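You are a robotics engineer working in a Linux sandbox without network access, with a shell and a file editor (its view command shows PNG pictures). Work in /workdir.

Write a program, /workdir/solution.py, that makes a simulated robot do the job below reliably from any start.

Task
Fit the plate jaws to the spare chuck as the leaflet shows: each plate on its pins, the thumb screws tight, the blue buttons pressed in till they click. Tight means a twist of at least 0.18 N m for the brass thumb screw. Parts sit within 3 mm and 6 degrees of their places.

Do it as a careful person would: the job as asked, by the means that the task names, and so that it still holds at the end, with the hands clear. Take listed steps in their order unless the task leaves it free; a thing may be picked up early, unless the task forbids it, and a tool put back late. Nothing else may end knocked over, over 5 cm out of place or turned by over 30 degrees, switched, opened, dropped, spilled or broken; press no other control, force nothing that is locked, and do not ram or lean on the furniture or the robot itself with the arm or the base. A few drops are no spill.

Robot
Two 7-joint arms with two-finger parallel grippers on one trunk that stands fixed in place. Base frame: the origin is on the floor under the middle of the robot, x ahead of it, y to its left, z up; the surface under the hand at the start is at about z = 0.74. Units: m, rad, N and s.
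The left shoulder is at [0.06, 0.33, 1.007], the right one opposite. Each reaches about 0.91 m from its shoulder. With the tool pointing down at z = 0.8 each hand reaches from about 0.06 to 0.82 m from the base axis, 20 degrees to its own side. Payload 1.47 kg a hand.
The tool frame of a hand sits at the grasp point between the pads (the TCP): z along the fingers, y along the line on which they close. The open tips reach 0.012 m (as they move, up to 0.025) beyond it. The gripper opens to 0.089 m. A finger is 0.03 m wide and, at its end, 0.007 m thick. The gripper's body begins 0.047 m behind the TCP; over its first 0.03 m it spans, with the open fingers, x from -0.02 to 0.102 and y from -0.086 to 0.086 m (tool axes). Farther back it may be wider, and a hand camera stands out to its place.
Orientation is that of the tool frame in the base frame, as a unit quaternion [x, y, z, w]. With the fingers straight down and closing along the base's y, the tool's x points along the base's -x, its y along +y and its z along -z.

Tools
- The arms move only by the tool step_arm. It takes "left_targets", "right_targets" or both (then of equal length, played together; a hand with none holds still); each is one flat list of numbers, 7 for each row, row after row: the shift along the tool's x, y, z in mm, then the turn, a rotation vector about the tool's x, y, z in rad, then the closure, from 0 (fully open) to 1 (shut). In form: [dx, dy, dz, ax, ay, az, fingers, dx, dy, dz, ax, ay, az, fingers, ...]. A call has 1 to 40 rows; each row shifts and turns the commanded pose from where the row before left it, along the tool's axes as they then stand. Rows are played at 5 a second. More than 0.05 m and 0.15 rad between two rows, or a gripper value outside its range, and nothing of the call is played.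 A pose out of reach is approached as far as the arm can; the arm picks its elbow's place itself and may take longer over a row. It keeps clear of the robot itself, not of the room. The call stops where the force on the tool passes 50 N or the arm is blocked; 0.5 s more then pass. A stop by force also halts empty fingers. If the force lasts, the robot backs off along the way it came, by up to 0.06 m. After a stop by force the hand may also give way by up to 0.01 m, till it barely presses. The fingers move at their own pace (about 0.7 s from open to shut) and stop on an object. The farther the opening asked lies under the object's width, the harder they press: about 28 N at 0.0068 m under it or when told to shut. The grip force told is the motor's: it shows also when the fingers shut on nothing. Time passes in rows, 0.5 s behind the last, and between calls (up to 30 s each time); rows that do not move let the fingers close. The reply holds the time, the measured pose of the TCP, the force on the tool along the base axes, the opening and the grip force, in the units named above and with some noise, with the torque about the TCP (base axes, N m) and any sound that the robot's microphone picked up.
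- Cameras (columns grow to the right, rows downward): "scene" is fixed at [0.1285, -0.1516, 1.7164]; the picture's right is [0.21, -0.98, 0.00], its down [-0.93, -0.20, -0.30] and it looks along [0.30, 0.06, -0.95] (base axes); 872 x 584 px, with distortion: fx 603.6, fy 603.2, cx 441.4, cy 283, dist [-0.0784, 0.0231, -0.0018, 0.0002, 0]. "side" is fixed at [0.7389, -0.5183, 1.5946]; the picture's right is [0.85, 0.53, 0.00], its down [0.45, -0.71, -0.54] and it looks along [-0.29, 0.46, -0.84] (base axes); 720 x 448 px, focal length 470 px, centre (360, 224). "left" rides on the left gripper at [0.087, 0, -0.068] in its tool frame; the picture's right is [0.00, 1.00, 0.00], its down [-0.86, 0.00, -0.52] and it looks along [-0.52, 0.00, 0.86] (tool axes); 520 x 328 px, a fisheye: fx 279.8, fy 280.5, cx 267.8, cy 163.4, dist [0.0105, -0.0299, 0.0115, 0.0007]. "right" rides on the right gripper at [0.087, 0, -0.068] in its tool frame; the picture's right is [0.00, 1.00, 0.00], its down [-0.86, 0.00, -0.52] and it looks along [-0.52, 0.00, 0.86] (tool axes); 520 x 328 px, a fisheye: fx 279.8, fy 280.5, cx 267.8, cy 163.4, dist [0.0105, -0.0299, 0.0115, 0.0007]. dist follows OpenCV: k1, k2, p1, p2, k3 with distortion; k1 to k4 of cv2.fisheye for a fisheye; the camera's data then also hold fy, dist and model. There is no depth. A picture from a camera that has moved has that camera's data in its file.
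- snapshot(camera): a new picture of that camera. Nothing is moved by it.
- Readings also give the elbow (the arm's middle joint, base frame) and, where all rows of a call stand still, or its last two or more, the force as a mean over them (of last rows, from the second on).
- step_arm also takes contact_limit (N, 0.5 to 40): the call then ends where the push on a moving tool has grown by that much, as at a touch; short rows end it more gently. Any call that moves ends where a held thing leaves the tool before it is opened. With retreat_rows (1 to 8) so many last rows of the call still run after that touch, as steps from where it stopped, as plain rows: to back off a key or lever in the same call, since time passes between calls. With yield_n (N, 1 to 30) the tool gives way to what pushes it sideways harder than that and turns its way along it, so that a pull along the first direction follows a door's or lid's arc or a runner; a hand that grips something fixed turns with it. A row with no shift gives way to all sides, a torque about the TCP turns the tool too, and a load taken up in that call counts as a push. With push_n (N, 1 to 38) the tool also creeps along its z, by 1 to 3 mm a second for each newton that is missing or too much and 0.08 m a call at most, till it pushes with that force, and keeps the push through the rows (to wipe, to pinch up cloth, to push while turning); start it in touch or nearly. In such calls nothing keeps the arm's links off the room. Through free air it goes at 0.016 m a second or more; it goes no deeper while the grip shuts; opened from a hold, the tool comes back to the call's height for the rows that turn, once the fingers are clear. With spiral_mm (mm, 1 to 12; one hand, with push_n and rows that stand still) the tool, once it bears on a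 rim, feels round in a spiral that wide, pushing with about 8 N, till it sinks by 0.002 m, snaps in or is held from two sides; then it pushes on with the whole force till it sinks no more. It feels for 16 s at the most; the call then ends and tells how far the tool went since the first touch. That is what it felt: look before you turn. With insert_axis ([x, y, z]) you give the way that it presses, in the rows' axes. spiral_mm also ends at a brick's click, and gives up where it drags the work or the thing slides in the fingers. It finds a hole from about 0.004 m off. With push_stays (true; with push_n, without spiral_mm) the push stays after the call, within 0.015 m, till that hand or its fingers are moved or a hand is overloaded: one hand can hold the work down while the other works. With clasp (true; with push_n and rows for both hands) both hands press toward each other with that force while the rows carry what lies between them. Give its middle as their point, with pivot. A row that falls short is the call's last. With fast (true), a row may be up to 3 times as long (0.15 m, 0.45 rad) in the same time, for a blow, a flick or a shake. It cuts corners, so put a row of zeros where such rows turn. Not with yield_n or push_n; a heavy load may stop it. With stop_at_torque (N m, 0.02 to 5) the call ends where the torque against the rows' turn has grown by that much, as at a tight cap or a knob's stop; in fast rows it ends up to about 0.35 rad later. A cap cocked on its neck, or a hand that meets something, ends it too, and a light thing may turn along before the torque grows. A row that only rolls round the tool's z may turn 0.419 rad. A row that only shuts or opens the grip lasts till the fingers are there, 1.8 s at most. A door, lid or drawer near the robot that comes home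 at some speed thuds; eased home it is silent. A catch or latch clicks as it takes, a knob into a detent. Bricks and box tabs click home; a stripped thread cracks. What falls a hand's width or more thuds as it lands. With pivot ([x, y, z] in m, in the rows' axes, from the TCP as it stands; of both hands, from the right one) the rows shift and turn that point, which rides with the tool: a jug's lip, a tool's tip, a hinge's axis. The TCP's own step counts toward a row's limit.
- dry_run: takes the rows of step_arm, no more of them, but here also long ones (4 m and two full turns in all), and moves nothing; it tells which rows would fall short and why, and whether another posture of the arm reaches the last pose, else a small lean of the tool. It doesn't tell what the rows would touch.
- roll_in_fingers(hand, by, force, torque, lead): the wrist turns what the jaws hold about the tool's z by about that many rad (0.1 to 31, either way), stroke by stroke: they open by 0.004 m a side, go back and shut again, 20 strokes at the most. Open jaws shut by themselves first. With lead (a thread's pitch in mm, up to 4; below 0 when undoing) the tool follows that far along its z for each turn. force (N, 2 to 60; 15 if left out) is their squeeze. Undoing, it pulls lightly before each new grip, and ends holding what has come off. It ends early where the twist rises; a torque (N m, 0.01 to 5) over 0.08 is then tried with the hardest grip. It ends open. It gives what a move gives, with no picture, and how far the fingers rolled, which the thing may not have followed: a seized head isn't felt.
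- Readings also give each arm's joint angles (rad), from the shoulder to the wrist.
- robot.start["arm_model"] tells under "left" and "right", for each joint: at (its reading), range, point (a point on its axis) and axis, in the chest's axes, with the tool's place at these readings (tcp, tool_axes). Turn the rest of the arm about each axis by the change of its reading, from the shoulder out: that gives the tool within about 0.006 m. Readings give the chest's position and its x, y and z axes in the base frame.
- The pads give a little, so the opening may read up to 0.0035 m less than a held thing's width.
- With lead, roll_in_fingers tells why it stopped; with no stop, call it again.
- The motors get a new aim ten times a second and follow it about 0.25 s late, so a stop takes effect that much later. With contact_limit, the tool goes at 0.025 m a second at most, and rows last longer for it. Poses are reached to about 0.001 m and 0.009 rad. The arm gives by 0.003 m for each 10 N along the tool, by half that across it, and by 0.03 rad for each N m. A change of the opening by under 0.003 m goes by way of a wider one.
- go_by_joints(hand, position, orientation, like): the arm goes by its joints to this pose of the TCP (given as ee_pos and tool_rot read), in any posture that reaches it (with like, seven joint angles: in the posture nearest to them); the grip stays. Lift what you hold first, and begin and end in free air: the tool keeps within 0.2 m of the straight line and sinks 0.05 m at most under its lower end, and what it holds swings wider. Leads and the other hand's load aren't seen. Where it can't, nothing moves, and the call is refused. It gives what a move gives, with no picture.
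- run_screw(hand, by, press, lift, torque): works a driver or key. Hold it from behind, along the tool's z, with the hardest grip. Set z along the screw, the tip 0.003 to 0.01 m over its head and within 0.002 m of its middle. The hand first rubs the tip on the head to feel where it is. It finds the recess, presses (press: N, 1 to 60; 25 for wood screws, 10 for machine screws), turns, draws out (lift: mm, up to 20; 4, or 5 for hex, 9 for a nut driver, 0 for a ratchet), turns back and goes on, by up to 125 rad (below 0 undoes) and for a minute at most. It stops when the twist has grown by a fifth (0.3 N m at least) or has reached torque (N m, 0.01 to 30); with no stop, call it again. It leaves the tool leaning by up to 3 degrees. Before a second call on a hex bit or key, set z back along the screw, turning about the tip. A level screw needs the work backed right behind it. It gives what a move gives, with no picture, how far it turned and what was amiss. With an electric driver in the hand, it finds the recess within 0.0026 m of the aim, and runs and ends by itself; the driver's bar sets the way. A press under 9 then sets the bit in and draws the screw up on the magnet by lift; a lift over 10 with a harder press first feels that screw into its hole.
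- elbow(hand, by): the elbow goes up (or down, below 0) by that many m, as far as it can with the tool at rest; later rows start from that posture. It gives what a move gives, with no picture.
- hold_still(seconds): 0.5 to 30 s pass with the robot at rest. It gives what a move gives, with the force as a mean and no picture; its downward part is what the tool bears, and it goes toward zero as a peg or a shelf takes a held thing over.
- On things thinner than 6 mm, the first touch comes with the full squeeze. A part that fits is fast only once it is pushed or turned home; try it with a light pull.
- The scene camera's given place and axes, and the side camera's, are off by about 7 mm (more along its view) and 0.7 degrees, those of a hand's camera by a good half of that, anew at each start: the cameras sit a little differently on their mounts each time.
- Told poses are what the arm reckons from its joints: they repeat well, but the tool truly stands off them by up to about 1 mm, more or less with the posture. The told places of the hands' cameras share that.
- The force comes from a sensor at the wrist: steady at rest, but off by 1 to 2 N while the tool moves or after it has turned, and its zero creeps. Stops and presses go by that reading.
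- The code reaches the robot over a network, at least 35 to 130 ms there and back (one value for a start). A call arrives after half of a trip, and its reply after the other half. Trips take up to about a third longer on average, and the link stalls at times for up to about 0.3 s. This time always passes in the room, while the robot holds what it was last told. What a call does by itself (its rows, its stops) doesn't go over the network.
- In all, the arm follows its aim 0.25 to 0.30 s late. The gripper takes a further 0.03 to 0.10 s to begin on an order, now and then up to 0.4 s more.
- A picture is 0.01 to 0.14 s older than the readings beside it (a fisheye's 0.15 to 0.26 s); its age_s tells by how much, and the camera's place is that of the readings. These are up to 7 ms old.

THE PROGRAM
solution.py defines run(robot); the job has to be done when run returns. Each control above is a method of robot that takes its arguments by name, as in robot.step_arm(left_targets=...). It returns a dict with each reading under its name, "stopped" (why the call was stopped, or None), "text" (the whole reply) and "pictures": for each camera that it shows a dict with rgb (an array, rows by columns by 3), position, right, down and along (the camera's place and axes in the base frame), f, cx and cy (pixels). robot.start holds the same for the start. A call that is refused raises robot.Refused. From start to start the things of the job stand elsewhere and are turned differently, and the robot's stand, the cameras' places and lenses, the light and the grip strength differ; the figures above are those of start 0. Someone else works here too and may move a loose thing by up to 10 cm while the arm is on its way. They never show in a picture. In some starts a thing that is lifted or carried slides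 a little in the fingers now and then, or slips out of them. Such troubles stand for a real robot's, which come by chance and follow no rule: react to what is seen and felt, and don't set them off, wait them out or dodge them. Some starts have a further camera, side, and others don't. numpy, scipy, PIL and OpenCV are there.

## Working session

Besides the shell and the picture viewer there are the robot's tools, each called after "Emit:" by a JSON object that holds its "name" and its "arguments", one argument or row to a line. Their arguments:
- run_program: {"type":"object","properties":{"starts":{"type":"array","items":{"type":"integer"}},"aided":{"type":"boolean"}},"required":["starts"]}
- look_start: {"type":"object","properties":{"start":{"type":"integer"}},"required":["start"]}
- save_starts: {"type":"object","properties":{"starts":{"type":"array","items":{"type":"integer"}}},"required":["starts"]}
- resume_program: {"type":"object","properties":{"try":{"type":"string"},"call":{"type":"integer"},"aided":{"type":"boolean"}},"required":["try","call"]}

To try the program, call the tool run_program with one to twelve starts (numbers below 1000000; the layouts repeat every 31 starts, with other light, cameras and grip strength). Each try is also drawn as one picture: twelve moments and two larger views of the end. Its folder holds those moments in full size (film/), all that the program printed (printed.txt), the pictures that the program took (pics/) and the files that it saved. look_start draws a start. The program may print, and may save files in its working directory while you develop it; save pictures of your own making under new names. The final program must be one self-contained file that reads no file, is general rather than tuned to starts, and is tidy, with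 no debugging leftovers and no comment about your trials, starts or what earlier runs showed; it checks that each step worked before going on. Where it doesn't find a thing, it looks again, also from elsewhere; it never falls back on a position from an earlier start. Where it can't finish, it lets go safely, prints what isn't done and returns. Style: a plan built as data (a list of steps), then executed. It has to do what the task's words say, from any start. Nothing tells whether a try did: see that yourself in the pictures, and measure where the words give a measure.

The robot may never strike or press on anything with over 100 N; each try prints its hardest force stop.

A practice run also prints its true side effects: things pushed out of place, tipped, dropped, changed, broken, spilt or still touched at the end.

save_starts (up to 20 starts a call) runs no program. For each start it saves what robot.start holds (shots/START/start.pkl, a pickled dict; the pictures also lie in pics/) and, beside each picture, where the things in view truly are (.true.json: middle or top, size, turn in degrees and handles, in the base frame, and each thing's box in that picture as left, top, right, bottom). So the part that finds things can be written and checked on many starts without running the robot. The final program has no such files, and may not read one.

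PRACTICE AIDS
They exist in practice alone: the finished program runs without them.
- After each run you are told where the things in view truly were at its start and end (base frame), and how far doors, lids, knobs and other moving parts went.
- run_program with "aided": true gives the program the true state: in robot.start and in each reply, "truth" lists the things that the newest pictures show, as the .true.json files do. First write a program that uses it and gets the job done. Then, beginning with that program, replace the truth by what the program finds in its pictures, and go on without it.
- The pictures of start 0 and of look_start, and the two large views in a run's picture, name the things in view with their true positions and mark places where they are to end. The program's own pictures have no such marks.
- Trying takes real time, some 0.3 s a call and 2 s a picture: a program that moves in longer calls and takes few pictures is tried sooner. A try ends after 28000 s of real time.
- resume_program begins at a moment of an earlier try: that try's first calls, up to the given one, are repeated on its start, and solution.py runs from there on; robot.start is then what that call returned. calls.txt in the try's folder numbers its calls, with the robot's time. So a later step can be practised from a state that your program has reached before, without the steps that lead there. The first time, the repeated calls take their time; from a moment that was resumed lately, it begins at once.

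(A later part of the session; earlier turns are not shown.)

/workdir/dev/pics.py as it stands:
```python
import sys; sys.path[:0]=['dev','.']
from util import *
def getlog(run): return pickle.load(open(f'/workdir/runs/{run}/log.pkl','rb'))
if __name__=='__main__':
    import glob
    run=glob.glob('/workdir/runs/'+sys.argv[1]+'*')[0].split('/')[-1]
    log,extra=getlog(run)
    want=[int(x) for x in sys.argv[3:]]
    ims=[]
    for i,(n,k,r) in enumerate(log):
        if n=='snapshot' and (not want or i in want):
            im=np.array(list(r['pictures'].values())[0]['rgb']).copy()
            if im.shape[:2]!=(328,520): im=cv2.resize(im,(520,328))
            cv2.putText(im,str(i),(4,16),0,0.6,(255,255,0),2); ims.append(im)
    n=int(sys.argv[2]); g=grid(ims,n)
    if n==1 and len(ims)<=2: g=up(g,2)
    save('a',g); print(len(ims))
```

Emit:
{"name": "run_program", "arguments": {
  "starts": [0,2,35,6],
  "aided": true
}}

```text
start 0: the program ran to its end; ended at 78 s after 45 calls; force stops 0; side effects: none; picture: runs/023_start0/film.png
truly, at the start (base frame, m): aluminium jaw plate middle [0.423, 0.123, 0.765], turned -90.0 degrees; aluminium jaw plate middle [0.571, 0.123, 0.765], turned -90.0 degrees; aluminium jaw plate middle [0.423, 0.03, 0.765], turned -90.0 degrees; aluminium jaw plate middle [0.571, 0.03, 0.765], turned -90.0 degrees; brass thumb screw middle [0.633, -0.307, 0.769], turned 20.0 degrees; brass thumb screw middle [0.533, -0.419, 0.757], turned -9.0 degrees; brass thumb screw middle [0.629, -0.217, 0.761], turned 10.0 degrees; brass thumb screw middle [0.391, -0.1, 0.769], turned 16.0 degrees; blue rubber button middle [0.396, -0.418, 0.753], turned -109.0 degrees; blue rubber button middle [0.326, -0.124,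 0.749], turned -88.0 degrees; blue rubber button middle [0.474, -0.394, 0.765], turned 41.0 degrees; blue rubber button middle [0.327, -0.351, 0.749], turned 83.0 degrees; blue rubber button middle [0.581, -0.223, 0.765], turned 161.0 degrees; blue rubber button middle [0.619, -0.166, 0.765], turned 134.0 degrees; blue rubber button middle [0.323, -0.248, 0.753], turned -6.0 degrees; blue rubber button middle [0.327, -0.202, 0.749], turned 87.0 degrees
truly, at the end (base frame, m): aluminium jaw plate middle [0.423, 0.123, 0.765], turned -90.0 degrees; aluminium jaw plate middle [0.571, 0.123, 0.765], turned -90.0 degrees; aluminium jaw plate middle [0.423, 0.03, 0.765], turned -90.0 degrees; aluminium jaw plate middle [0.571, 0.03, 0.765], turned -90.0 degrees; brass thumb screw middle [0.633, -0.307, 0.769], turned 20.0 degrees; brass thumb screw middle [0.533, -0.419, 0.757], turned -9.0 degrees; brass thumb screw middle [0.629, -0.217, 0.761], turned 10.0 degrees; brass thumb screw middle [0.391, -0.1, 0.769], turned 16.0 degrees; blue rubber button middle [0.396, -0.418, 0.753], turned -109.0 degrees; blue rubber button middle [0.326, -0.124, 0.749], turned -88.0 degrees; blue rubber button middle [0.474, -0.394, 0.765], turned 41.0 degrees; blue rubber button middle [0.327, -0.351, 0.749], turned 83.0 degrees; blue rubber button middle [0.581, -0.223, 0.765], turned 161.0 degrees; blue rubber button middle [0.619, -0.166, 0.765], turned 134.0 degrees; blue rubber button middle [0.323, -0.248, 0.753], turned -6.0 degrees; blue rubber button middle [0.327, -0.202, 0.749], turned 87.0 degrees
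15.761992802369951 [ 0.48 -0.11  0.  ]
cal 1.0 [ 484.6  -114.42  740.67] [0.05 0.   0.16] [-2.6   4.09  3.44] real 40
cal 0.6 [ 484.54 -114.67  739.7 ] [ 0.    0.14 -0.2 ] [-0.6   5.07 -2.44] real 109
16 t 77.5
calls 46 real 109

start 2: the program ran to its end; ended at 69 s after 41 calls; force stops 0; side effects: none; picture: runs/023_start2/film.png
truly, at the start (base frame, m): aluminium jaw plate middle [0.323, 0.123, 0.765], turned -90.0 degrees; aluminium jaw plate middle [0.471, 0.123, 0.765], turned -90.0 degrees; aluminium jaw plate middle [0.323, 0.03, 0.765], turned -90.0 degrees; aluminium jaw plate middle [0.471, 0.03, 0.765], turned -90.0 degrees; brass thumb screw middle [0.279, -0.067, 0.769], turned -178.0 degrees; brass thumb screw middle [0.412, -0.283, 0.769], turned 103.0 degrees; brass thumb screw middle [0.378, -0.219, 0.769], turned 36.0 degrees; brass thumb screw middle [0.491, -0.067, 0.769], turned 71.0 degrees; blue rubber button middle [0.432, -0.381, 0.765], turned 94.0 degrees; blue rubber button middle [0.511, -0.15, 0.765], turned 20.0 degrees; blue rubber button middle [0.308, -0.387, 0.765], turned -54.0 degrees; blue rubber button middle [0.223, -0.331, 0.749], turned -56.0 degrees; blue rubber button middle [0.33, -0.207, 0.765], turned -103.0 degrees; blue rubber button middle [0.248, -0.204, 0.765], turned -135.0 degrees; blue rubber button middle [0.279, -0.15, 0.765], turned -43.0 degrees; blue rubber button middle [0.392, -0.391, 0.765], turned -58.0 degrees
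truly, at the end (base frame, m): aluminium jaw plate middle [0.323, 0.123, 0.765], turned -90.0 degrees; aluminium jaw plate middle [0.471, 0.123, 0.765], turned -90.0 degrees; aluminium jaw plate middle [0.323, 0.03, 0.765], turned -90.0 degrees; aluminium jaw plate middle [0.471, 0.03, 0.765], turned -90.0 degrees; brass thumb screw middle [0.279, -0.067, 0.769], turned -178.0 degrees; brass thumb screw middle [0.412, -0.283, 0.769], turned 103.0 degrees; brass thumb screw middle [0.378, -0.219, 0.769], turned 36.0 degrees; brass thumb screw middle [0.491, -0.067, 0.769], turned 71.0 degrees; blue rubber button middle [0.432, -0.381, 0.765], turned 94.0 degrees; blue rubber button middle [0.511, -0.15, 0.765], turned 20.0 degrees; blue rubber button middle [0.308, -0.387, 0.765], turned -54.0 degrees; blue rubber button middle [0.223, -0.331, 0.749], turned -56.0 degrees; blue rubber button middle [0.33, -0.207, 0.765], turned -103.0 degrees; blue rubber button middle [0.248, -0.204, 0.765], turned -135.0 degrees; blue rubber button middle [0.279, -0.15, 0.765], turned -43.0 degrees; blue rubber button middle [0.392, -0.391, 0.765], turned -58.0 degrees
15.968591109127434 [ 0.38 -0.12  0.  ]
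cal 0.9 [ 383.72 -115.31  739.55] [-0.05  0.25 -0.02] [ 0.68  4.49 -1.02] real 40
cal 0.7 [ 384.59 -115.32  738.9 ] [-0.09  0.18  0.01] [ 1.2  7.5 -6. ] real 94
16 t 69.2
calls 42 real 94

start 35: the program ran to its end; ended at 65 s after 43 calls; force stops 0; side effects: none; picture: runs/023_start35/film.png
truly, at the start (base frame, m): aluminium jaw plate middle [0.373, 0.273, 0.765], turned -90.0 degrees; aluminium jaw plate middle [0.521, 0.273, 0.765], turned -90.0 degrees; aluminium jaw plate middle [0.373, 0.18, 0.765], turned -90.0 degrees; aluminium jaw plate middle [0.521, 0.18, 0.765], turned -90.0 degrees; brass thumb screw middle [0.591, 0.05, 0.774], turned 165.0 degrees; brass thumb screw middle [0.461, -0.176, 0.77], turned 53.0 degrees; brass thumb screw middle [0.49, -0.23, 0.769], turned 84.0 degrees; brass thumb screw middle [0.586, -0.197, 0.769], turned -54.0 degrees; blue rubber button middle [0.447, -0.239, 0.765], turned 146.0 degrees; blue rubber button middle [0.501, -0.065, 0.765], turned 39.0 degrees; blue rubber button middle [0.585, -0.017, 0.765], turned 134.0 degrees; blue rubber button middle [0.343, -0.014, 0.765], turned 111.0 degrees; blue rubber button middle [0.324, -0.056, 0.765], turned 176.0 degrees; blue rubber button middle [0.278, -0.214, 0.749], turned -106.0 degrees; blue rubber button middle [0.284, -0.02, 0.753], turned -99.0 degrees; blue rubber button middle [0.389, -0.063, 0.765], turned -168.0 degrees
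truly, at the end (base frame, m): aluminium jaw plate middle [0.373, 0.273, 0.765], turned -90.0 degrees; aluminium jaw plate middle [0.521, 0.273, 0.765], turned -90.0 degrees; aluminium jaw plate middle [0.373, 0.18, 0.765], turned -90.0 degrees; aluminium jaw plate middle [0.521, 0.18, 0.765], turned -90.0 degrees; brass thumb screw middle [0.591, 0.05, 0.774], turned 165.0 degrees; brass thumb screw middle [0.461, -0.176, 0.77], turned 53.0 degrees; brass thumb screw middle [0.49, -0.23, 0.769], turned 84.0 degrees; brass thumb screw middle [0.586, -0.197, 0.769], turned -54.0 degrees; blue rubber button middle [0.447, -0.239, 0.765], turned 146.0 degrees; blue rubber button middle [0.501, -0.065, 0.765], turned 39.0 degrees; blue rubber button middle [0.585, -0.017, 0.765], turned 134.0 degrees; blue rubber button middle [0.343, -0.014, 0.765], turned 111.0 degrees; blue rubber button middle [0.324, -0.056, 0.765], turned 176.0 degrees; blue rubber button middle [0.278, -0.214, 0.749], turned -106.0 degrees; blue rubber button middle [0.284, -0.02, 0.753], turned -99.0 degrees; blue rubber button middle [0.389, -0.063, 0.765], turned -168.0 degrees
16.0 [0.43 0.04 0.  ]
cal 0.9 [434.26  35.17 739.66] [-0.05  0.13  0.13] [-1.93  1.72  5.75] real 40
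cal 0.6 [434.61  34.91 740.5 ] [ 0.02  0.1  -0.18] [-1.56  2.04  4.6 ] real 94
16 t 64.5
calls 44 real 94

start 6: the program ran to its end; ended at 67 s after 43 calls; force stops 0; side effects: none; picture: runs/023_start6/film.png
truly, at the start (base frame, m): aluminium jaw plate middle [0.323, 0.223, 0.765], turned -90.0 degrees; aluminium jaw plate middle [0.471, 0.223, 0.765], turned -90.0 degrees; aluminium jaw plate middle [0.323, 0.13, 0.765], turned -90.0 degrees; aluminium jaw plate middle [0.471, 0.13, 0.765], turned -90.0 degrees; brass thumb screw middle [0.438, -0.314, 0.757], turned 101.0 degrees; brass thumb screw middle [0.416, -0.116, 0.769], turned -4.0 degrees; brass thumb screw middle [0.519, -0.08, 0.769], turned 118.0 degrees; brass thumb screw middle [0.377, -0.278, 0.77], turned -75.0 degrees; blue rubber button middle [0.535, -0.187, 0.765], turned 95.0 degrees; blue rubber button middle [0.366, -0.109, 0.761], turned 178.0 degrees; blue rubber button middle [0.253, 0.022, 0.765], turned -6.0 degrees; blue rubber button middle [0.232, -0.22, 0.749], turned -82.0 degrees; blue rubber button middle [0.255, -0.036, 0.765], turned -78.0 degrees; blue rubber button middle [0.228, -0.099, 0.749], turned 75.0 degrees; blue rubber button middle [0.281, 0.06, 0.765], turned 47.0 degrees; blue rubber button middle [0.252, -0.283, 0.765], turned -107.0 degrees
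truly, at the end (base frame, m): aluminium jaw plate middle [0.323, 0.223, 0.765], turned -90.0 degrees; aluminium jaw plate middle [0.471, 0.223, 0.765], turned -90.0 degrees; aluminium jaw plate middle [0.323, 0.13, 0.765], turned -90.0 degrees; aluminium jaw plate middle [0.471, 0.13, 0.765], turned -90.0 degrees; brass thumb screw middle [0.438, -0.314, 0.757], turned 101.0 degrees; brass thumb screw middle [0.416, -0.116, 0.769], turned -4.0 degrees; brass thumb screw middle [0.519, -0.08, 0.769], turned 118.0 degrees; brass thumb screw middle [0.377, -0.278, 0.77], turned -75.0 degrees; blue rubber button middle [0.535, -0.187, 0.765], turned 95.0 degrees; blue rubber button middle [0.366, -0.109, 0.761], turned 178.0 degrees; blue rubber button middle [0.253, 0.022, 0.765], turned -6.0 degrees; blue rubber button middle [0.232, -0.22, 0.749], turned -82.0 degrees; blue rubber button middle [0.255, -0.036, 0.765], turned -78.0 degrees; blue rubber button middle [0.228, -0.099, 0.749], turned 75.0 degrees; blue rubber button middle [0.281, 0.06, 0.765], turned 47.0 degrees; blue rubber button middle [0.252, -0.283, 0.765], turned -107.0 degrees
12.77835488951106 [ 0.38 -0.01  0.  ]
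cal 1.0 [384.95 -14.24 741.03] [0.09 0.05 0.03] [ 0.42  2.41 -6.05] real 42
cal 0.6 [384.26 -14.29 739.01] [ 0.02  0.22 -0.01] [ 1.62 -1.06  5.38] real 100
16 t 66.5
calls 44 real 100
```

```bash
cd /workdir; ls runs | tail -5
```

```text
022_start1
023_start0
023_start2
023_start35
023_start6
```

Emit:
{"name": "run_program", "arguments": {
  "starts": [38,71,103,143,175,207,242,275,293,324,363,402],
  "aided": true
}}

```text
start 38: the program ran to its end; ended at 77 s after 45 calls; force stops 0; side effects: none; picture: runs/024_start38/film.png
truly, at the start (base frame, m): aluminium jaw plate middle [0.423, 0.273, 0.765], turned -90.0 degrees; aluminium jaw plate middle [0.571, 0.273, 0.765], turned -90.0 degrees; aluminium jaw plate middle [0.423, 0.18, 0.765], turned -90.0 degrees; aluminium jaw plate middle [0.571, 0.18, 0.765], turned -90.0 degrees; brass thumb screw middle [0.628, -0.044, 0.761], turned 155.0 degrees; brass thumb screw middle [0.393, -0.251, 0.757], turned -161.0 degrees; brass thumb screw middle [0.602, 0.019, 0.769], turned -138.0 degrees; brass thumb screw middle [0.632, -0.125, 0.769], turned -179.0 degrees; blue rubber button middle [0.625, 0.089, 0.765], turned -25.0 degrees; blue rubber button middle [0.331, -0.065, 0.753], turned 117.0 degrees; blue rubber button middle [0.324, -0.161, 0.753], turned -89.0 degrees; blue rubber button middle [0.593, -0.024, 0.765], turned -71.0 degrees; blue rubber button middle [0.389, -0.029, 0.765], turned 75.0 degrees; blue rubber button middle [0.347, 0.114, 0.765], turned 108.0 degrees; blue rubber button middle [0.45, -0.265, 0.749], turned 3.0 degrees; blue rubber button middle [0.511, -0.238, 0.765], turned 90.0 degrees
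truly, at the end (base frame, m): aluminium jaw plate middle [0.423, 0.273, 0.765], turned -90.0 degrees; aluminium jaw plate middle [0.571, 0.273, 0.765], turned -90.0 degrees; aluminium jaw plate middle [0.423, 0.18, 0.765], turned -90.0 degrees; aluminium jaw plate middle [0.571, 0.18, 0.765], turned -90.0 degrees; brass thumb screw middle [0.628, -0.044, 0.761], turned 155.0 degrees; brass thumb screw middle [0.393, -0.251, 0.757], turned -161.0 degrees; brass thumb screw middle [0.602, 0.019, 0.769], turned -138.0 degrees; brass thumb screw middle [0.632, -0.125, 0.769], turned -179.0 degrees; blue rubber button middle [0.625, 0.089, 0.765], turned -25.0 degrees; blue rubber button middle [0.331, -0.065, 0.753], turned 117.0 degrees; blue rubber button middle [0.324, -0.161, 0.753], turned -89.0 degrees; blue rubber button middle [0.593, -0.024, 0.765], turned -71.0 degrees; blue rubber button middle [0.389, -0.029, 0.765], turned 75.0 degrees; blue rubber button middle [0.347, 0.114, 0.765], turned 108.0 degrees; blue rubber button middle [0.45, -0.265, 0.749], turned 3.0 degrees; blue rubber button middle [0.511, -0.238, 0.765], turned 90.0 degrees
16.0 [0.48 0.04 0.  ]
cal 1.0 [484.63  35.41 740.9 ] [0.1  0.12 0.01] [-1.81  3.34  1.32] real 59
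cal 0.6 [483.62  34.53 739.55] [ 0.12  0.3  -0.27] [2.67 0.48 0.39] real 179
16 t 77.2
calls 46 real 179

start 71: the program ran to its end; ended at 64 s after 41 calls; force stops 0; side effects: none; picture: runs/024_start71/film.png
truly, at the start (base frame, m): aluminium jaw plate middle [0.323, 0.223, 0.765], turned -90.0 degrees; aluminium jaw plate middle [0.471, 0.223, 0.765], turned -90.0 degrees; aluminium jaw plate middle [0.323, 0.13, 0.765], turned -90.0 degrees; aluminium jaw plate middle [0.471, 0.13, 0.765], turned -90.0 degrees; brass thumb screw middle [0.528, -0.02, 0.769], turned -82.0 degrees; brass thumb screw middle [0.59, -0.257, 0.757], turned 117.0 degrees; brass thumb screw middle [0.413, -0.173, 0.769], turned -34.0 degrees; brass thumb screw middle [0.26, -0.192, 0.768], turned 37.0 degrees; blue rubber button middle [0.25, -0.07, 0.765], turned 26.0 degrees; blue rubber button middle [0.248, 0.04, 0.765], turned -80.0 degrees; blue rubber button middle [0.285, -0.254, 0.77], turned -90.0 degrees; blue rubber button middle [0.211, -0.276, 0.753], turned -71.0 degrees; blue rubber button middle [0.516, -0.104, 0.761], turned -62.0 degrees; blue rubber button middle [0.501, 0.031, 0.765], turned 114.0 degrees; blue rubber button middle [0.481, -0.048, 0.765], turned -152.0 degrees; blue rubber button middle [0.227, -0.013, 0.749], turned 91.0 degrees
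truly, at the end (base frame, m): aluminium jaw plate middle [0.323, 0.223, 0.765], turned -90.0 degrees; aluminium jaw plate middle [0.471, 0.223, 0.765], turned -90.0 degrees; aluminium jaw plate middle [0.323, 0.13, 0.765], turned -90.0 degrees; aluminium jaw plate middle [0.471, 0.13, 0.765], turned -90.0 degrees; brass thumb screw middle [0.528, -0.02, 0.769], turned -82.0 degrees; brass thumb screw middle [0.59, -0.257, 0.757], turned 117.0 degrees; brass thumb screw middle [0.413, -0.173, 0.769], turned -34.0 degrees; brass thumb screw middle [0.26, -0.192, 0.768], turned 37.0 degrees; blue rubber button middle [0.25, -0.07, 0.765], turned 26.0 degrees; blue rubber button middle [0.248, 0.04, 0.765], turned -80.0 degrees; blue rubber button middle [0.285, -0.254, 0.77], turned -90.0 degrees; blue rubber button middle [0.211, -0.276, 0.753], turned -71.0 degrees; blue rubber button middle [0.516, -0.104, 0.761], turned -62.0 degrees; blue rubber button middle [0.501, 0.031, 0.765], turned 114.0 degrees; blue rubber button middle [0.481, -0.048, 0.765], turned -152.0 degrees; blue rubber button middle [0.227, -0.013, 0.749], turned 91.0 degrees
15.0 [ 0.38 -0.01  0.  ]
cal 1.0 [384.81 -14.84 739.02] [ 0.03  0.08 -0.01] [-1.45 -0.21  2.  ] real 60
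cal 0.8 [384.68 -15.22 737.92] [-0.04  0.12 -0.19] [-4.31  0.94 -5.85] real 151
16 t 64.1
calls 42 real 151

start 103: the program ran to its end; ended at 64 s after 43 calls; force stops 0; side effects: none; picture: runs/024_start103/film.png
truly, at the start (base frame, m): aluminium jaw plate middle [0.473, 0.273, 0.765], turned -90.0 degrees; aluminium jaw plate middle [0.621, 0.273, 0.765], turned -90.0 degrees; aluminium jaw plate middle [0.473, 0.18, 0.765], turned -90.0 degrees; aluminium jaw plate middle [0.621, 0.18, 0.765], turned -90.0 degrees; brass thumb screw middle [0.532, -0.071, 0.769], turned -76.0 degrees; brass thumb screw middle [0.662, 0.106, 0.769], turned 126.0 degrees; brass thumb screw middle [0.646, -0.063, 0.769], turned -81.0 degrees; brass thumb screw middle [0.566, -0.249, 0.757], turned -173.0 degrees; blue rubber button middle [0.638, -0.224, 0.765], turned 97.0 degrees; blue rubber button middle [0.508, -0.254, 0.753], turned 4.0 degrees; blue rubber button middle [0.414, 0.096, 0.765], turned -148.0 degrees; blue rubber button middle [0.602, -0.075, 0.765], turned -120.0 degrees; blue rubber button middle [0.73, -0.219, 0.749], turned 95.0 degrees; blue rubber button middle [0.676, 0.045, 0.765], turned 74.0 degrees; blue rubber button middle [0.448, -0.058, 0.765], turned -141.0 degrees; blue rubber button middle [0.396, -0.287, 0.753], turned -77.0 degrees
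truly, at the end (base frame, m): aluminium jaw plate middle [0.473, 0.273, 0.765], turned -90.0 degrees; aluminium jaw plate middle [0.621, 0.273, 0.765], turned -90.0 degrees; aluminium jaw plate middle [0.473, 0.18, 0.765], turned -90.0 degrees; aluminium jaw plate middle [0.621, 0.18, 0.765], turned -90.0 degrees; brass thumb screw middle [0.532, -0.071, 0.769], turned -76.0 degrees; brass thumb screw middle [0.662, 0.106, 0.769], turned 126.0 degrees; brass thumb screw middle [0.646, -0.063, 0.769], turned -81.0 degrees; brass thumb screw middle [0.566, -0.249, 0.757], turned -173.0 degrees; blue rubber button middle [0.638, -0.224, 0.765], turned 97.0 degrees; blue rubber button middle [0.508, -0.254, 0.753], turned 4.0 degrees; blue rubber button middle [0.414, 0.096, 0.765], turned -148.0 degrees; blue rubber button middle [0.602, -0.075, 0.765], turned -120.0 degrees; blue rubber button middle [0.73, -0.219, 0.749], turned 95.0 degrees; blue rubber button middle [0.676, 0.045, 0.765], turned 74.0 degrees; blue rubber button middle [0.448, -0.058, 0.765], turned -141.0 degrees; blue rubber button middle [0.396, -0.287, 0.753], turned -77.0 degrees
16.0 [0.53 0.04 0.  ]
cal 1.2 [534.09  34.81 741.75] [0.02 0.26 0.05] [-0.13  1.75 -2.13] real 69
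cal 0.8 [534.85  34.85 737.93] [ 0.06  0.22 -0.13] [2.08 0.62 5.81] real 161
16 t 63.9
calls 44 real 161

start 143: the program ran to its end; ended at 78 s after 45 calls; force stops 0; side effects: none; picture: runs/024_start143/film.png
truly, at the start (base frame, m): aluminium jaw plate middle [0.423, 0.223, 0.765], turned -90.0 degrees; aluminium jaw plate middle [0.571, 0.223, 0.765], turned -90.0 degrees; aluminium jaw plate middle [0.423, 0.13, 0.765], turned -90.0 degrees; aluminium jaw plate middle [0.571, 0.13, 0.765], turned -90.0 degrees; brass thumb screw middle [0.715, -0.223, 0.757], turned 4.0 degrees; brass thumb screw middle [0.528, -0.319, 0.757], turned -77.0 degrees; brass thumb screw middle [0.469, -0.114, 0.769], turned -115.0 degrees; brass thumb screw middle [0.614, -0.026, 0.769], turned 136.0 degrees; blue rubber button middle [0.367, -0.308, 0.753], turned -90.0 degrees; blue rubber button middle [0.349, -0.193, 0.765], turned -11.0 degrees; blue rubber button middle [0.37, -0.025, 0.765], turned -40.0 degrees; blue rubber button middle [0.473, -0.318, 0.753], turned 81.0 degrees; blue rubber button middle [0.636, -0.174, 0.765], turned 179.0 degrees; blue rubber button middle [0.437, -0.254, 0.77], turned -90.0 degrees; blue rubber button middle [0.357, 0.044, 0.765], turned -107.0 degrees; blue rubber button middle [0.322, -0.267, 0.753], turned -13.0 degrees
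truly, at the end (base frame, m): aluminium jaw plate middle [0.423, 0.223, 0.765], turned -90.0 degrees; aluminium jaw plate middle [0.571, 0.223, 0.765], turned -90.0 degrees; aluminium jaw plate middle [0.423, 0.13, 0.765], turned -90.0 degrees; aluminium jaw plate middle [0.571, 0.13, 0.765], turned -90.0 degrees; brass thumb screw middle [0.715, -0.223, 0.757], turned 4.0 degrees; brass thumb screw middle [0.528, -0.319, 0.757], turned -77.0 degrees; brass thumb screw middle [0.469, -0.114, 0.769], turned -115.0 degrees; brass thumb screw middle [0.614, -0.026, 0.769], turned 136.0 degrees; blue rubber button middle [0.367, -0.308, 0.753], turned -90.0 degrees; blue rubber button middle [0.349, -0.193, 0.765], turned -11.0 degrees; blue rubber button middle [0.37, -0.025, 0.765], turned -40.0 degrees; blue rubber button middle [0.473, -0.318, 0.753], turned 81.0 degrees; blue rubber button middle [0.636, -0.174, 0.765], turned 179.0 degrees; blue rubber button middle [0.437, -0.254, 0.77], turned -90.0 degrees; blue rubber button middle [0.357, 0.044, 0.765], turned -107.0 degrees; blue rubber button middle [0.322, -0.267, 0.753], turned -13.0 degrees
15.0 [ 0.49 -0.02  0.  ]
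cal 1.0 [486.31 -14.14 740.88] [ 0.14 -0.07 -0.06] [ 4.86  2.16 -1.15] real 61
cal 0.7 [484.11 -15.74 739.32] [ 0.02  0.14 -0.23] [ 3.11 -0.76  3.41] real 181
16 t 77.7
calls 46 real 181

start 175: the program ran to its end; ended at 79 s after 45 calls; force stops 0; side effects: none; picture: runs/024_start175/film.png
truly, at the start (base frame, m): aluminium jaw plate middle [0.373, 0.273, 0.765], turned -90.0 degrees; aluminium jaw plate middle [0.521, 0.273, 0.765], turned -90.0 degrees; aluminium jaw plate middle [0.373, 0.18, 0.765], turned -90.0 degrees; aluminium jaw plate middle [0.521, 0.18, 0.765], turned -90.0 degrees; brass thumb screw middle [0.572, -0.035, 0.761], turned 140.0 degrees; brass thumb screw middle [0.638, -0.209, 0.757], turned 25.0 degrees; brass thumb screw middle [0.317, 0.121, 0.769], turned -124.0 degrees; brass thumb screw middle [0.489, -0.061, 0.769], turned -115.0 degrees; blue rubber button middle [0.335, -0.003, 0.765], turned -76.0 degrees; blue rubber button middle [0.44, -0.259, 0.749], turned -22.0 degrees; blue rubber button middle [0.276, -0.247, 0.753], turned 59.0 degrees; blue rubber button middle [0.278, -0.12, 0.753], turned 79.0 degrees; blue rubber button middle [0.587, -0.112, 0.765], turned 79.0 degrees; blue rubber button middle [0.275, -0.2, 0.753], turned -130.0 degrees; blue rubber button middle [0.566, 0.069, 0.765], turned 68.0 degrees; blue rubber button middle [0.276, 0.045, 0.749], turned -91.0 degrees
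truly, at the end (base frame, m): aluminium jaw plate middle [0.373, 0.273, 0.765], turned -90.0 degrees; aluminium jaw plate middle [0.521, 0.273, 0.765], turned -90.0 degrees; aluminium jaw plate middle [0.373, 0.18, 0.765], turned -90.0 degrees; aluminium jaw plate middle [0.521, 0.18, 0.765], turned -90.0 degrees; brass thumb screw middle [0.572, -0.035, 0.761], turned 140.0 degrees; brass thumb screw middle [0.638, -0.209, 0.757], turned 25.0 degrees; brass thumb screw middle [0.343, 0.049, 0.761], turned -143.0 degrees; brass thumb screw middle [0.489, -0.061, 0.769], turned -115.0 degrees; blue rubber button middle [0.335, -0.003, 0.765], turned -76.0 degrees; blue rubber button middle [0.44, -0.259, 0.749], turned -22.0 degrees; blue rubber button middle [0.276, -0.247, 0.753], turned 59.0 degrees; blue rubber button middle [0.278, -0.12, 0.753], turned 79.0 degrees; blue rubber button middle [0.587, -0.112, 0.765], turned 79.0 degrees; blue rubber button middle [0.275, -0.2, 0.753], turned -130.0 degrees; blue rubber button middle [0.566, 0.069, 0.765], turned 68.0 degrees; blue rubber button middle [0.276, 0.045, 0.749], turned -91.0 degrees
15.944460288163924 [0.43 0.03 0.  ]
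cal 1.1 [434.    35.26 738.81] [-0.    0.12  0.05] [2.25 0.92 6.11] real 69
cal 0.6 [434.76  35.65 740.14] [ 0.    0.22 -0.01] [-1.57 -3.11  1.38] real 181
17 t 78.4
calls 46 real 181

start 207: the program ran to its end; ended at 76 s after 45 calls; force stops 0; side effects: none; picture: runs/024_start207/film.png
truly, at the start (base frame, m): aluminium jaw plate middle [0.373, 0.272, 0.765], turned -90.0 degrees; aluminium jaw plate middle [0.521, 0.272, 0.765], turned -90.0 degrees; aluminium jaw plate middle [0.373, 0.179, 0.765], turned -90.0 degrees; aluminium jaw plate middle [0.521, 0.179, 0.765], turned -90.0 degrees; brass thumb screw middle [0.284, 0.106, 0.757], turned -151.0 degrees; brass thumb screw middle [0.49, -0.266, 0.757], turned -98.0 degrees; brass thumb screw middle [0.372, -0.061, 0.769], turned 23.0 degrees; brass thumb screw middle [0.569, -0.001, 0.769], turned -142.0 degrees; blue rubber button middle [0.435, -0.067, 0.765], turned 73.0 degrees; blue rubber button middle [0.53, -0.231, 0.765], turned 152.0 degrees; blue rubber button middle [0.555, -0.046, 0.765], turned -165.0 degrees; blue rubber button middle [0.273, -0.071, 0.753], turned 157.0 degrees; blue rubber button middle [0.321, -0.059, 0.761], turned 2.0 degrees; blue rubber button middle [0.301, -0.03, 0.765], turned 49.0 degrees; blue rubber button middle [0.546, 0.121, 0.765], turned 16.0 degrees; blue rubber button middle [0.586, -0.086, 0.765], turned 81.0 degrees
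truly, at the end (base frame, m): aluminium jaw plate middle [0.373, 0.272, 0.765], turned -90.0 degrees; aluminium jaw plate middle [0.521, 0.272, 0.765], turned -90.0 degrees; aluminium jaw plate middle [0.373, 0.179, 0.765], turned -90.0 degrees; aluminium jaw plate middle [0.521, 0.179, 0.765], turned -90.0 degrees; brass thumb screw middle [0.284, 0.106, 0.757], turned -151.0 degrees; brass thumb screw middle [0.49, -0.266, 0.757], turned -98.0 degrees; brass thumb screw middle [0.372, -0.061, 0.769], turned 23.0 degrees; brass thumb screw middle [0.569, -0.001, 0.769], turned -142.0 degrees; blue rubber button middle [0.435, -0.067, 0.765], turned 73.0 degrees; blue rubber button middle [0.53, -0.231, 0.765], turned 152.0 degrees; blue rubber button middle [0.555, -0.046, 0.765], turned -165.0 degrees; blue rubber button middle [0.273, -0.071, 0.753], turned 157.0 degrees; blue rubber button middle [0.321, -0.059, 0.761], turned 2.0 degrees; blue rubber button middle [0.301, -0.03, 0.765], turned 49.0 degrees; blue rubber button middle [0.546, 0.121, 0.765], turned 16.0 degrees; blue rubber button middle [0.586, -0.086, 0.765], turned 81.0 degrees
16.0 [0.43 0.03 0.  ]
cal 1.0 [434.77  35.84 742.35] [0.06 0.05 0.05] [-0.78 -0.22 -4.59] real 69
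cal 0.7 [434.57  34.82 738.81] [-0.02  0.2  -0.05] [-3.93  4.38 -8.29] real 154
16 t 75.4
calls 46 real 154

start 242: the program ran to its end; ended at 77 s after 45 calls; force stops 0; side effects: none; picture: runs/024_start242/film.png
truly, at the start (base frame, m): aluminium jaw plate middle [0.423, 0.223, 0.765], turned -90.0 degrees; aluminium jaw plate middle [0.571, 0.223, 0.765], turned -90.0 degrees; aluminium jaw plate middle [0.423, 0.13, 0.765], turned -90.0 degrees; aluminium jaw plate middle [0.571, 0.13, 0.765], turned -90.0 degrees; brass thumb screw middle [0.383, -0.313, 0.753], turned 0.0 degrees; brass thumb screw middle [0.633, -0.013, 0.769], turned 125.0 degrees; brass thumb screw middle [0.637, -0.185, 0.769], turned 14.0 degrees; brass thumb screw middle [0.36, -0.084, 0.769], turned 23.0 degrees; blue rubber button middle [0.328, 0.1, 0.753], turned 100.0 degrees; blue rubber button middle [0.584, -0.06, 0.765], turned -81.0 degrees; blue rubber button middle [0.621, -0.11, 0.765], turned -51.0 degrees; blue rubber button middle [0.331, -0.199, 0.753], turned -35.0 degrees; blue rubber button middle [0.326, -0.015, 0.753], turned 17.0 degrees; blue rubber button middle [0.632, -0.279, 0.765], turned -5.0 degrees; blue rubber button middle [0.532, -0.107, 0.765], turned 92.0 degrees; blue rubber button middle [0.543, -0.274, 0.765], turned -18.0 degrees
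truly, at the end (base frame, m): aluminium jaw plate middle [0.423, 0.223, 0.765], turned -90.0 degrees; aluminium jaw plate middle [0.571, 0.223, 0.765], turned -90.0 degrees; aluminium jaw plate middle [0.423, 0.13, 0.765], turned -90.0 degrees; aluminium jaw plate middle [0.571, 0.13, 0.765], turned -90.0 degrees; brass thumb screw middle [0.383, -0.313, 0.753], turned 0.0 degrees; brass thumb screw middle [0.633, -0.013, 0.769], turned 125.0 degrees; brass thumb screw middle [0.637, -0.185, 0.769], turned 14.0 degrees; brass thumb screw middle [0.36, -0.084, 0.769], turned 23.0 degrees; blue rubber button middle [0.328, 0.1, 0.753], turned 100.0 degrees; blue rubber button middle [0.584, -0.06, 0.765], turned -81.0 degrees; blue rubber button middle [0.621, -0.11, 0.765], turned -51.0 degrees; blue rubber button middle [0.331, -0.199, 0.753], turned -35.0 degrees; blue rubber button middle [0.326, -0.015, 0.753], turned 17.0 degrees; blue rubber button middle [0.632, -0.279, 0.765], turned -5.0 degrees; blue rubber button middle [0.532, -0.107, 0.765], turned 92.0 degrees; blue rubber button middle [0.543, -0.274, 0.765], turned -18.0 degrees
16.0 [ 0.48 -0.02  0.  ]
cal 1.1 [484.22 -14.33 740.42] [-0.04  0.11  0.13] [ 5.95 -0.83  1.22] real 65
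cal 0.7 [485.32 -14.59 738.19] [ 0.    0.12 -0.04] [-1.6  -3.04  8.82] real 156
16 t 77.2
calls 46 real 156

start 275: the program ran to its end; ended at 72 s after 43 calls; force stops 0; side effects: none; picture: runs/024_start275/film.png
truly, at the start (base frame, m): aluminium jaw plate middle [0.473, 0.272, 0.765], turned -90.0 degrees; aluminium jaw plate middle [0.621, 0.272, 0.765], turned -90.0 degrees; aluminium jaw plate middle [0.473, 0.179, 0.765], turned -90.0 degrees; aluminium jaw plate middle [0.621, 0.179, 0.765], turned -90.0 degrees; brass thumb screw middle [0.39, 0.057, 0.757], turned 170.0 degrees; brass thumb screw middle [0.43, -0.042, 0.769], turned 149.0 degrees; brass thumb screw middle [0.639, -0.301, 0.757], turned -74.0 degrees; brass thumb screw middle [0.676, 0.037, 0.769], turned -79.0 degrees; blue rubber button middle [0.716, -0.207, 0.753], turned 76.0 degrees; blue rubber button middle [0.383, -0.158, 0.753], turned -67.0 degrees; blue rubber button middle [0.527, -0.059, 0.765], turned -62.0 degrees; blue rubber button middle [0.566, -0.241, 0.765], turned 34.0 degrees; blue rubber button middle [0.375, -0.023, 0.753], turned -106.0 degrees; blue rubber button middle [0.413, -0.263, 0.749], turned 1.0 degrees; blue rubber button middle [0.396, -0.207, 0.765], turned -112.0 degrees; blue rubber button middle [0.44, 0.093, 0.765], turned 154.0 degrees
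truly, at the end (base frame, m): aluminium jaw plate middle [0.473, 0.272, 0.765], turned -90.0 degrees; aluminium jaw plate middle [0.621, 0.272, 0.765], turned -90.0 degrees; aluminium jaw plate middle [0.473, 0.179, 0.765], turned -90.0 degrees; aluminium jaw plate middle [0.621, 0.179, 0.765], turned -90.0 degrees; brass thumb screw middle [0.39, 0.057, 0.757], turned 170.0 degrees; brass thumb screw middle [0.43, -0.042, 0.769], turned 149.0 degrees; brass thumb screw middle [0.639, -0.301, 0.757], turned -74.0 degrees; brass thumb screw middle [0.676, 0.037, 0.769], turned -79.0 degrees; blue rubber button middle [0.716, -0.207, 0.753], turned 76.0 degrees; blue rubber button middle [0.383, -0.158, 0.753], turned -67.0 degrees; blue rubber button middle [0.527, -0.059, 0.765], turned -62.0 degrees; blue rubber button middle [0.566, -0.241, 0.765], turned 34.0 degrees; blue rubber button middle [0.375, -0.023, 0.753], turned -106.0 degrees; blue rubber button middle [0.413, -0.263, 0.749], turned 1.0 degrees; blue rubber button middle [0.396, -0.207, 0.765], turned -112.0 degrees; blue rubber button middle [0.44, 0.093, 0.765], turned 154.0 degrees
13.600916108053166 [0.53 0.03 0.  ]
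cal 1.1 [534.88  34.78 740.2 ] [-0.06 -0.    0.04] [ 0.55  1.89 -6.21] real 68
cal 0.6 [534.68  35.19 739.45] [-0.06  0.25 -0.17] [-1.2   0.08  1.77] real 149
16 t 71.8
calls 44 real 149

start 293: the program ran to its end; ended at 66 s after 41 calls; force stops 0; side effects: none; picture: runs/024_start293/film.png
truly, at the start (base frame, m): aluminium jaw plate middle [0.523, 0.223, 0.765], turned -90.0 degrees; aluminium jaw plate middle [0.671, 0.223, 0.765], turned -90.0 degrees; aluminium jaw plate middle [0.523, 0.13, 0.765], turned -90.0 degrees; aluminium jaw plate middle [0.671, 0.13, 0.765], turned -90.0 degrees; brass thumb screw middle [0.732, -0.063, 0.769], turned 36.0 degrees; brass thumb screw middle [0.609, -0.302, 0.757], turned 39.0 degrees; brass thumb screw middle [0.432, -0.189, 0.757], turned -55.0 degrees; brass thumb screw middle [0.71, -0.116, 0.769], turned -70.0 degrees; blue rubber button middle [0.665, -0.107, 0.765], turned 178.0 degrees; blue rubber button middle [0.508, -0.29, 0.765], turned 62.0 degrees; blue rubber button middle [0.485, -0.254, 0.77], turned -90.0 degrees; blue rubber button middle [0.727, -0.001, 0.765], turned -10.0 degrees; blue rubber button middle [0.589, -0.202, 0.77], turned 38.0 degrees; blue rubber button middle [0.457, -0.061, 0.765], turned -61.0 degrees; blue rubber button middle [0.421, -0.133, 0.749], turned 118.0 degrees; blue rubber button middle [0.488, -0.006, 0.765], turned 11.0 degrees
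truly, at the end (base frame, m): aluminium jaw plate middle [0.523, 0.223, 0.765], turned -90.0 degrees; aluminium jaw plate middle [0.671, 0.223, 0.765], turned -90.0 degrees; aluminium jaw plate middle [0.523, 0.13, 0.765], turned -90.0 degrees; aluminium jaw plate middle [0.671, 0.13, 0.765], turned -90.0 degrees; brass thumb screw middle [0.732, -0.063, 0.769], turned 36.0 degrees; brass thumb screw middle [0.609, -0.302, 0.757], turned 39.0 degrees; brass thumb screw middle [0.432, -0.189, 0.757], turned -55.0 degrees; brass thumb screw middle [0.71, -0.116, 0.769], turned -70.0 degrees; blue rubber button middle [0.665, -0.107, 0.765], turned 178.0 degrees; blue rubber button middle [0.508, -0.29, 0.765], turned 62.0 degrees; blue rubber button middle [0.485, -0.254, 0.77], turned -90.0 degrees; blue rubber button middle [0.727, -0.001, 0.765], turned -10.0 degrees; blue rubber button middle [0.589, -0.202, 0.77], turned 38.0 degrees; blue rubber button middle [0.457, -0.061, 0.765], turned -61.0 degrees; blue rubber button middle [0.421, -0.133, 0.749], turned 118.0 degrees; blue rubber button middle [0.488, -0.006, 0.765], turned 11.0 degrees
15.0 [ 0.58 -0.02  0.  ]
cal 1.0 [585.01 -14.53 742.  ] [-0.01  0.    0.08] [5.11 2.63 2.86] real 60
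cal 0.5 [584.98 -14.93 738.95] [-0.01  0.08 -0.23] [-0.91  1.25  3.56] real 155
16 t 65.6
calls 42 real 155

start 324: the program ran to its end; ended at 67 s after 41 calls; force stops 0; side effects: none; picture: runs/024_start324/film.png
truly, at the start (base frame, m): aluminium jaw plate middle [0.523, 0.223, 0.765], turned -90.0 degrees; aluminium jaw plate middle [0.671, 0.223, 0.765], turned -90.0 degrees; aluminium jaw plate middle [0.523, 0.13, 0.765], turned -90.0 degrees; aluminium jaw plate middle [0.671, 0.13, 0.765], turned -90.0 degrees; brass thumb screw middle [0.732, -0.063, 0.769], turned 36.0 degrees; brass thumb screw middle [0.609, -0.302, 0.757], turned 39.0 degrees; brass thumb screw middle [0.432, -0.189, 0.757], turned -55.0 degrees; brass thumb screw middle [0.71, -0.116, 0.769], turned -70.0 degrees; blue rubber button middle [0.665, -0.107, 0.765], turned 178.0 degrees; blue rubber button middle [0.508, -0.29, 0.765], turned 62.0 degrees; blue rubber button middle [0.485, -0.254, 0.77], turned -90.0 degrees; blue rubber button middle [0.727, -0.001, 0.765], turned -10.0 degrees; blue rubber button middle [0.589, -0.202, 0.77], turned 38.0 degrees; blue rubber button middle [0.457, -0.061, 0.765], turned -61.0 degrees; blue rubber button middle [0.421, -0.133, 0.749], turned 118.0 degrees; blue rubber button middle [0.488, -0.006, 0.765], turned 11.0 degrees
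truly, at the end (base frame, m): aluminium jaw plate middle [0.523, 0.223, 0.765], turned -90.0 degrees; aluminium jaw plate middle [0.671, 0.223, 0.765], turned -90.0 degrees; aluminium jaw plate middle [0.523, 0.13, 0.765], turned -90.0 degrees; aluminium jaw plate middle [0.671, 0.13, 0.765], turned -90.0 degrees; brass thumb screw middle [0.732, -0.063, 0.769], turned 36.0 degrees; brass thumb screw middle [0.609, -0.302, 0.757], turned 39.0 degrees; brass thumb screw middle [0.432, -0.189, 0.757], turned -55.0 degrees; brass thumb screw middle [0.71, -0.116, 0.769], turned -70.0 degrees; blue rubber button middle [0.665, -0.107, 0.765], turned 178.0 degrees; blue rubber button middle [0.508, -0.29, 0.765], turned 62.0 degrees; blue rubber button middle [0.485, -0.254, 0.77], turned -90.0 degrees; blue rubber button middle [0.727, -0.001, 0.765], turned -10.0 degrees; blue rubber button middle [0.589, -0.202, 0.77], turned 38.0 degrees; blue rubber button middle [0.457, -0.061, 0.765], turned -61.0 degrees; blue rubber button middle [0.421, -0.133, 0.749], turned 118.0 degrees; blue rubber button middle [0.488, -0.006, 0.765], turned 11.0 degrees
12.562861795267903 [ 0.59 -0.01  0.  ]
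cal 0.9 [584.42 -13.29 740.47] [0.06 0.13 0.05] [-3.1   2.74  8.03] real 56
cal 0.6 [585.25 -14.64 740.56] [-0.04  0.14 -0.03] [-1.17  0.61  9.93] real 155
16 t 66.4
calls 42 real 155

start 363: the program ran to its end; ended at 81 s after 43 calls; force stops 0; side effects: none; picture: runs/024_start363/film.png
truly, at the start (base frame, m): aluminium jaw plate middle [0.323, 0.122, 0.765], turned -90.0 degrees; aluminium jaw plate middle [0.471, 0.123, 0.765], turned -90.0 degrees; aluminium jaw plate middle [0.323, 0.029, 0.765], turned -90.0 degrees; aluminium jaw plate middle [0.471, 0.03, 0.765], turned -90.0 degrees; brass thumb screw middle [0.539, -0.245, 0.769], turned 169.0 degrees; brass thumb screw middle [0.542, -0.143, 0.774], turned 136.0 degrees; brass thumb screw middle [0.388, -0.223, 0.769], turned -110.0 degrees; brass thumb screw middle [0.463, -0.388, 0.769], turned -137.0 degrees; blue rubber button middle [0.48, -0.085, 0.765], turned 91.0 degrees; blue rubber button middle [0.337, -0.25, 0.77], turned 106.0 degrees; blue rubber button middle [0.272, -0.163, 0.765], turned -9.0 degrees; blue rubber button middle [0.251, -0.21, 0.765], turned -144.0 degrees; blue rubber button middle [0.492, -0.047, 0.765], turned -13.0 degrees; blue rubber button middle [0.23, -0.305, 0.753], turned -102.0 degrees; blue rubber button middle [0.536, -0.353, 0.765], turned -80.0 degrees; blue rubber button middle [0.296, -0.049, 0.765], turned -90.0 degrees
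truly, at the end (base frame, m): aluminium jaw plate middle [0.323, 0.122, 0.765], turned -90.0 degrees; aluminium jaw plate middle [0.471, 0.123, 0.765], turned -90.0 degrees; aluminium jaw plate middle [0.323, 0.029, 0.765], turned -90.0 degrees; aluminium jaw plate middle [0.471, 0.03, 0.765], turned -90.0 degrees; brass thumb screw middle [0.539, -0.245, 0.769], turned 169.0 degrees; brass thumb screw middle [0.542, -0.143, 0.774], turned 136.0 degrees; brass thumb screw middle [0.388, -0.223, 0.769], turned -110.0 degrees; brass thumb screw middle [0.463, -0.388, 0.769], turned -137.0 degrees; blue rubber button middle [0.48, -0.085, 0.765], turned 91.0 degrees; blue rubber button middle [0.337, -0.25, 0.77], turned 106.0 degrees; blue rubber button middle [0.272, -0.163, 0.765], turned -9.0 degrees; blue rubber button middle [0.251, -0.21, 0.765], turned -144.0 degrees; blue rubber button middle [0.492, -0.047, 0.765], turned -13.0 degrees; blue rubber button middle [0.23, -0.305, 0.753], turned -102.0 degrees; blue rubber button middle [0.536, -0.353, 0.765], turned -80.0 degrees; blue rubber button middle [0.296, -0.049, 0.765], turned -90.0 degrees
9.0 [ 0.39 -0.12  0.  ]
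cal 1.0 [ 384.28 -115.24  739.47] [-0.05  0.18  0.02] [ 0.46 -2.3   0.19] real 67
cal 0.7 [ 384.69 -116.07  738.99] [-0.17  0.13 -0.09] [ 2.33  0.78 -6.38] real 177
16 t 80.4
calls 44 real 177

start 402: the program ran to its end; ended at 79 s after 45 calls; force stops 0; side effects: none; picture: runs/024_start402/film.png
truly, at the start (base frame, m): aluminium jaw plate middle [0.373, 0.273, 0.765], turned -90.0 degrees; aluminium jaw plate middle [0.521, 0.273, 0.765], turned -90.0 degrees; aluminium jaw plate middle [0.373, 0.18, 0.765], turned -90.0 degrees; aluminium jaw plate middle [0.521, 0.18, 0.765], turned -90.0 degrees; brass thumb screw middle [0.305, 0.09, 0.769], turned -155.0 degrees; brass thumb screw middle [0.588, -0.151, 0.769], turned -57.0 degrees; brass thumb screw middle [0.321, -0.022, 0.769], turned -28.0 degrees; brass thumb screw middle [0.502, -0.071, 0.769], turned -154.0 degrees; blue rubber button middle [0.558, 0.109, 0.765], turned -6.0 degrees; blue rubber button middle [0.583, -0.054, 0.765], turned -58.0 degrees; blue rubber button middle [0.272, -0.078, 0.753], turned 90.0 degrees; blue rubber button middle [0.281, -0.236, 0.753], turned 170.0 degrees; blue rubber button middle [0.585, 0.003, 0.765], turned -41.0 degrees; blue rubber button middle [0.274, -0.117, 0.753], turned 176.0 degrees; blue rubber button middle [0.635, -0.223, 0.753], turned 27.0 degrees; blue rubber button middle [0.413, -0.24, 0.765], turned 169.0 degrees
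truly, at the end (base frame, m): aluminium jaw plate middle [0.373, 0.273, 0.765], turned -90.0 degrees; aluminium jaw plate middle [0.521, 0.273, 0.765], turned -90.0 degrees; aluminium jaw plate middle [0.373, 0.18, 0.765], turned -90.0 degrees; aluminium jaw plate middle [0.521, 0.18, 0.765], turned -90.0 degrees; brass thumb screw middle [0.305, 0.09, 0.769], turned -155.0 degrees; brass thumb screw middle [0.588, -0.151, 0.769], turned -57.0 degrees; brass thumb screw middle [0.321, -0.022, 0.769], turned -28.0 degrees; brass thumb screw middle [0.502, -0.071, 0.769], turned -154.0 degrees; blue rubber button middle [0.558, 0.109, 0.765], turned -6.0 degrees; blue rubber button middle [0.583, -0.054, 0.765], turned -58.0 degrees; blue rubber button middle [0.272, -0.078, 0.753], turned 90.0 degrees; blue rubber button middle [0.281, -0.236, 0.753], turned 170.0 degrees; blue rubber button middle [0.585, 0.003, 0.765], turned -41.0 degrees; blue rubber button middle [0.274, -0.117, 0.753], turned 176.0 degrees; blue rubber button middle [0.635, -0.223, 0.753], turned 27.0 degrees; blue rubber button middle [0.413, -0.24, 0.765], turned 169.0 degrees
16.0 [0.43 0.03 0.  ]
cal 1.0 [434.67  35.32 739.59] [ 0.05  0.09 -0.07] [0.12 1.13 0.36] real 69
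cal 0.7 [435.26  35.38 738.22] [ 0.07 -0.01 -0.02] [-1.63 -6.06  6.73] real 161
16 t 78.4
calls 46 real 161
```

```bash
cd /workdir; ls runs | tail -14; du -sh runs; df -h . | tail -1
```

```text
023_start35
023_start6
024_start103
024_start143
024_start175
024_start207
024_start242
024_start275
024_start293
024_start324
024_start363
024_start38
024_start402
024_start71
693M	runs
/dev/vda        252G  2.3G   79G   3% /
```

```bash
cd /workdir && python3 dev/pics.py 024_start175 4
```

```text
22
```

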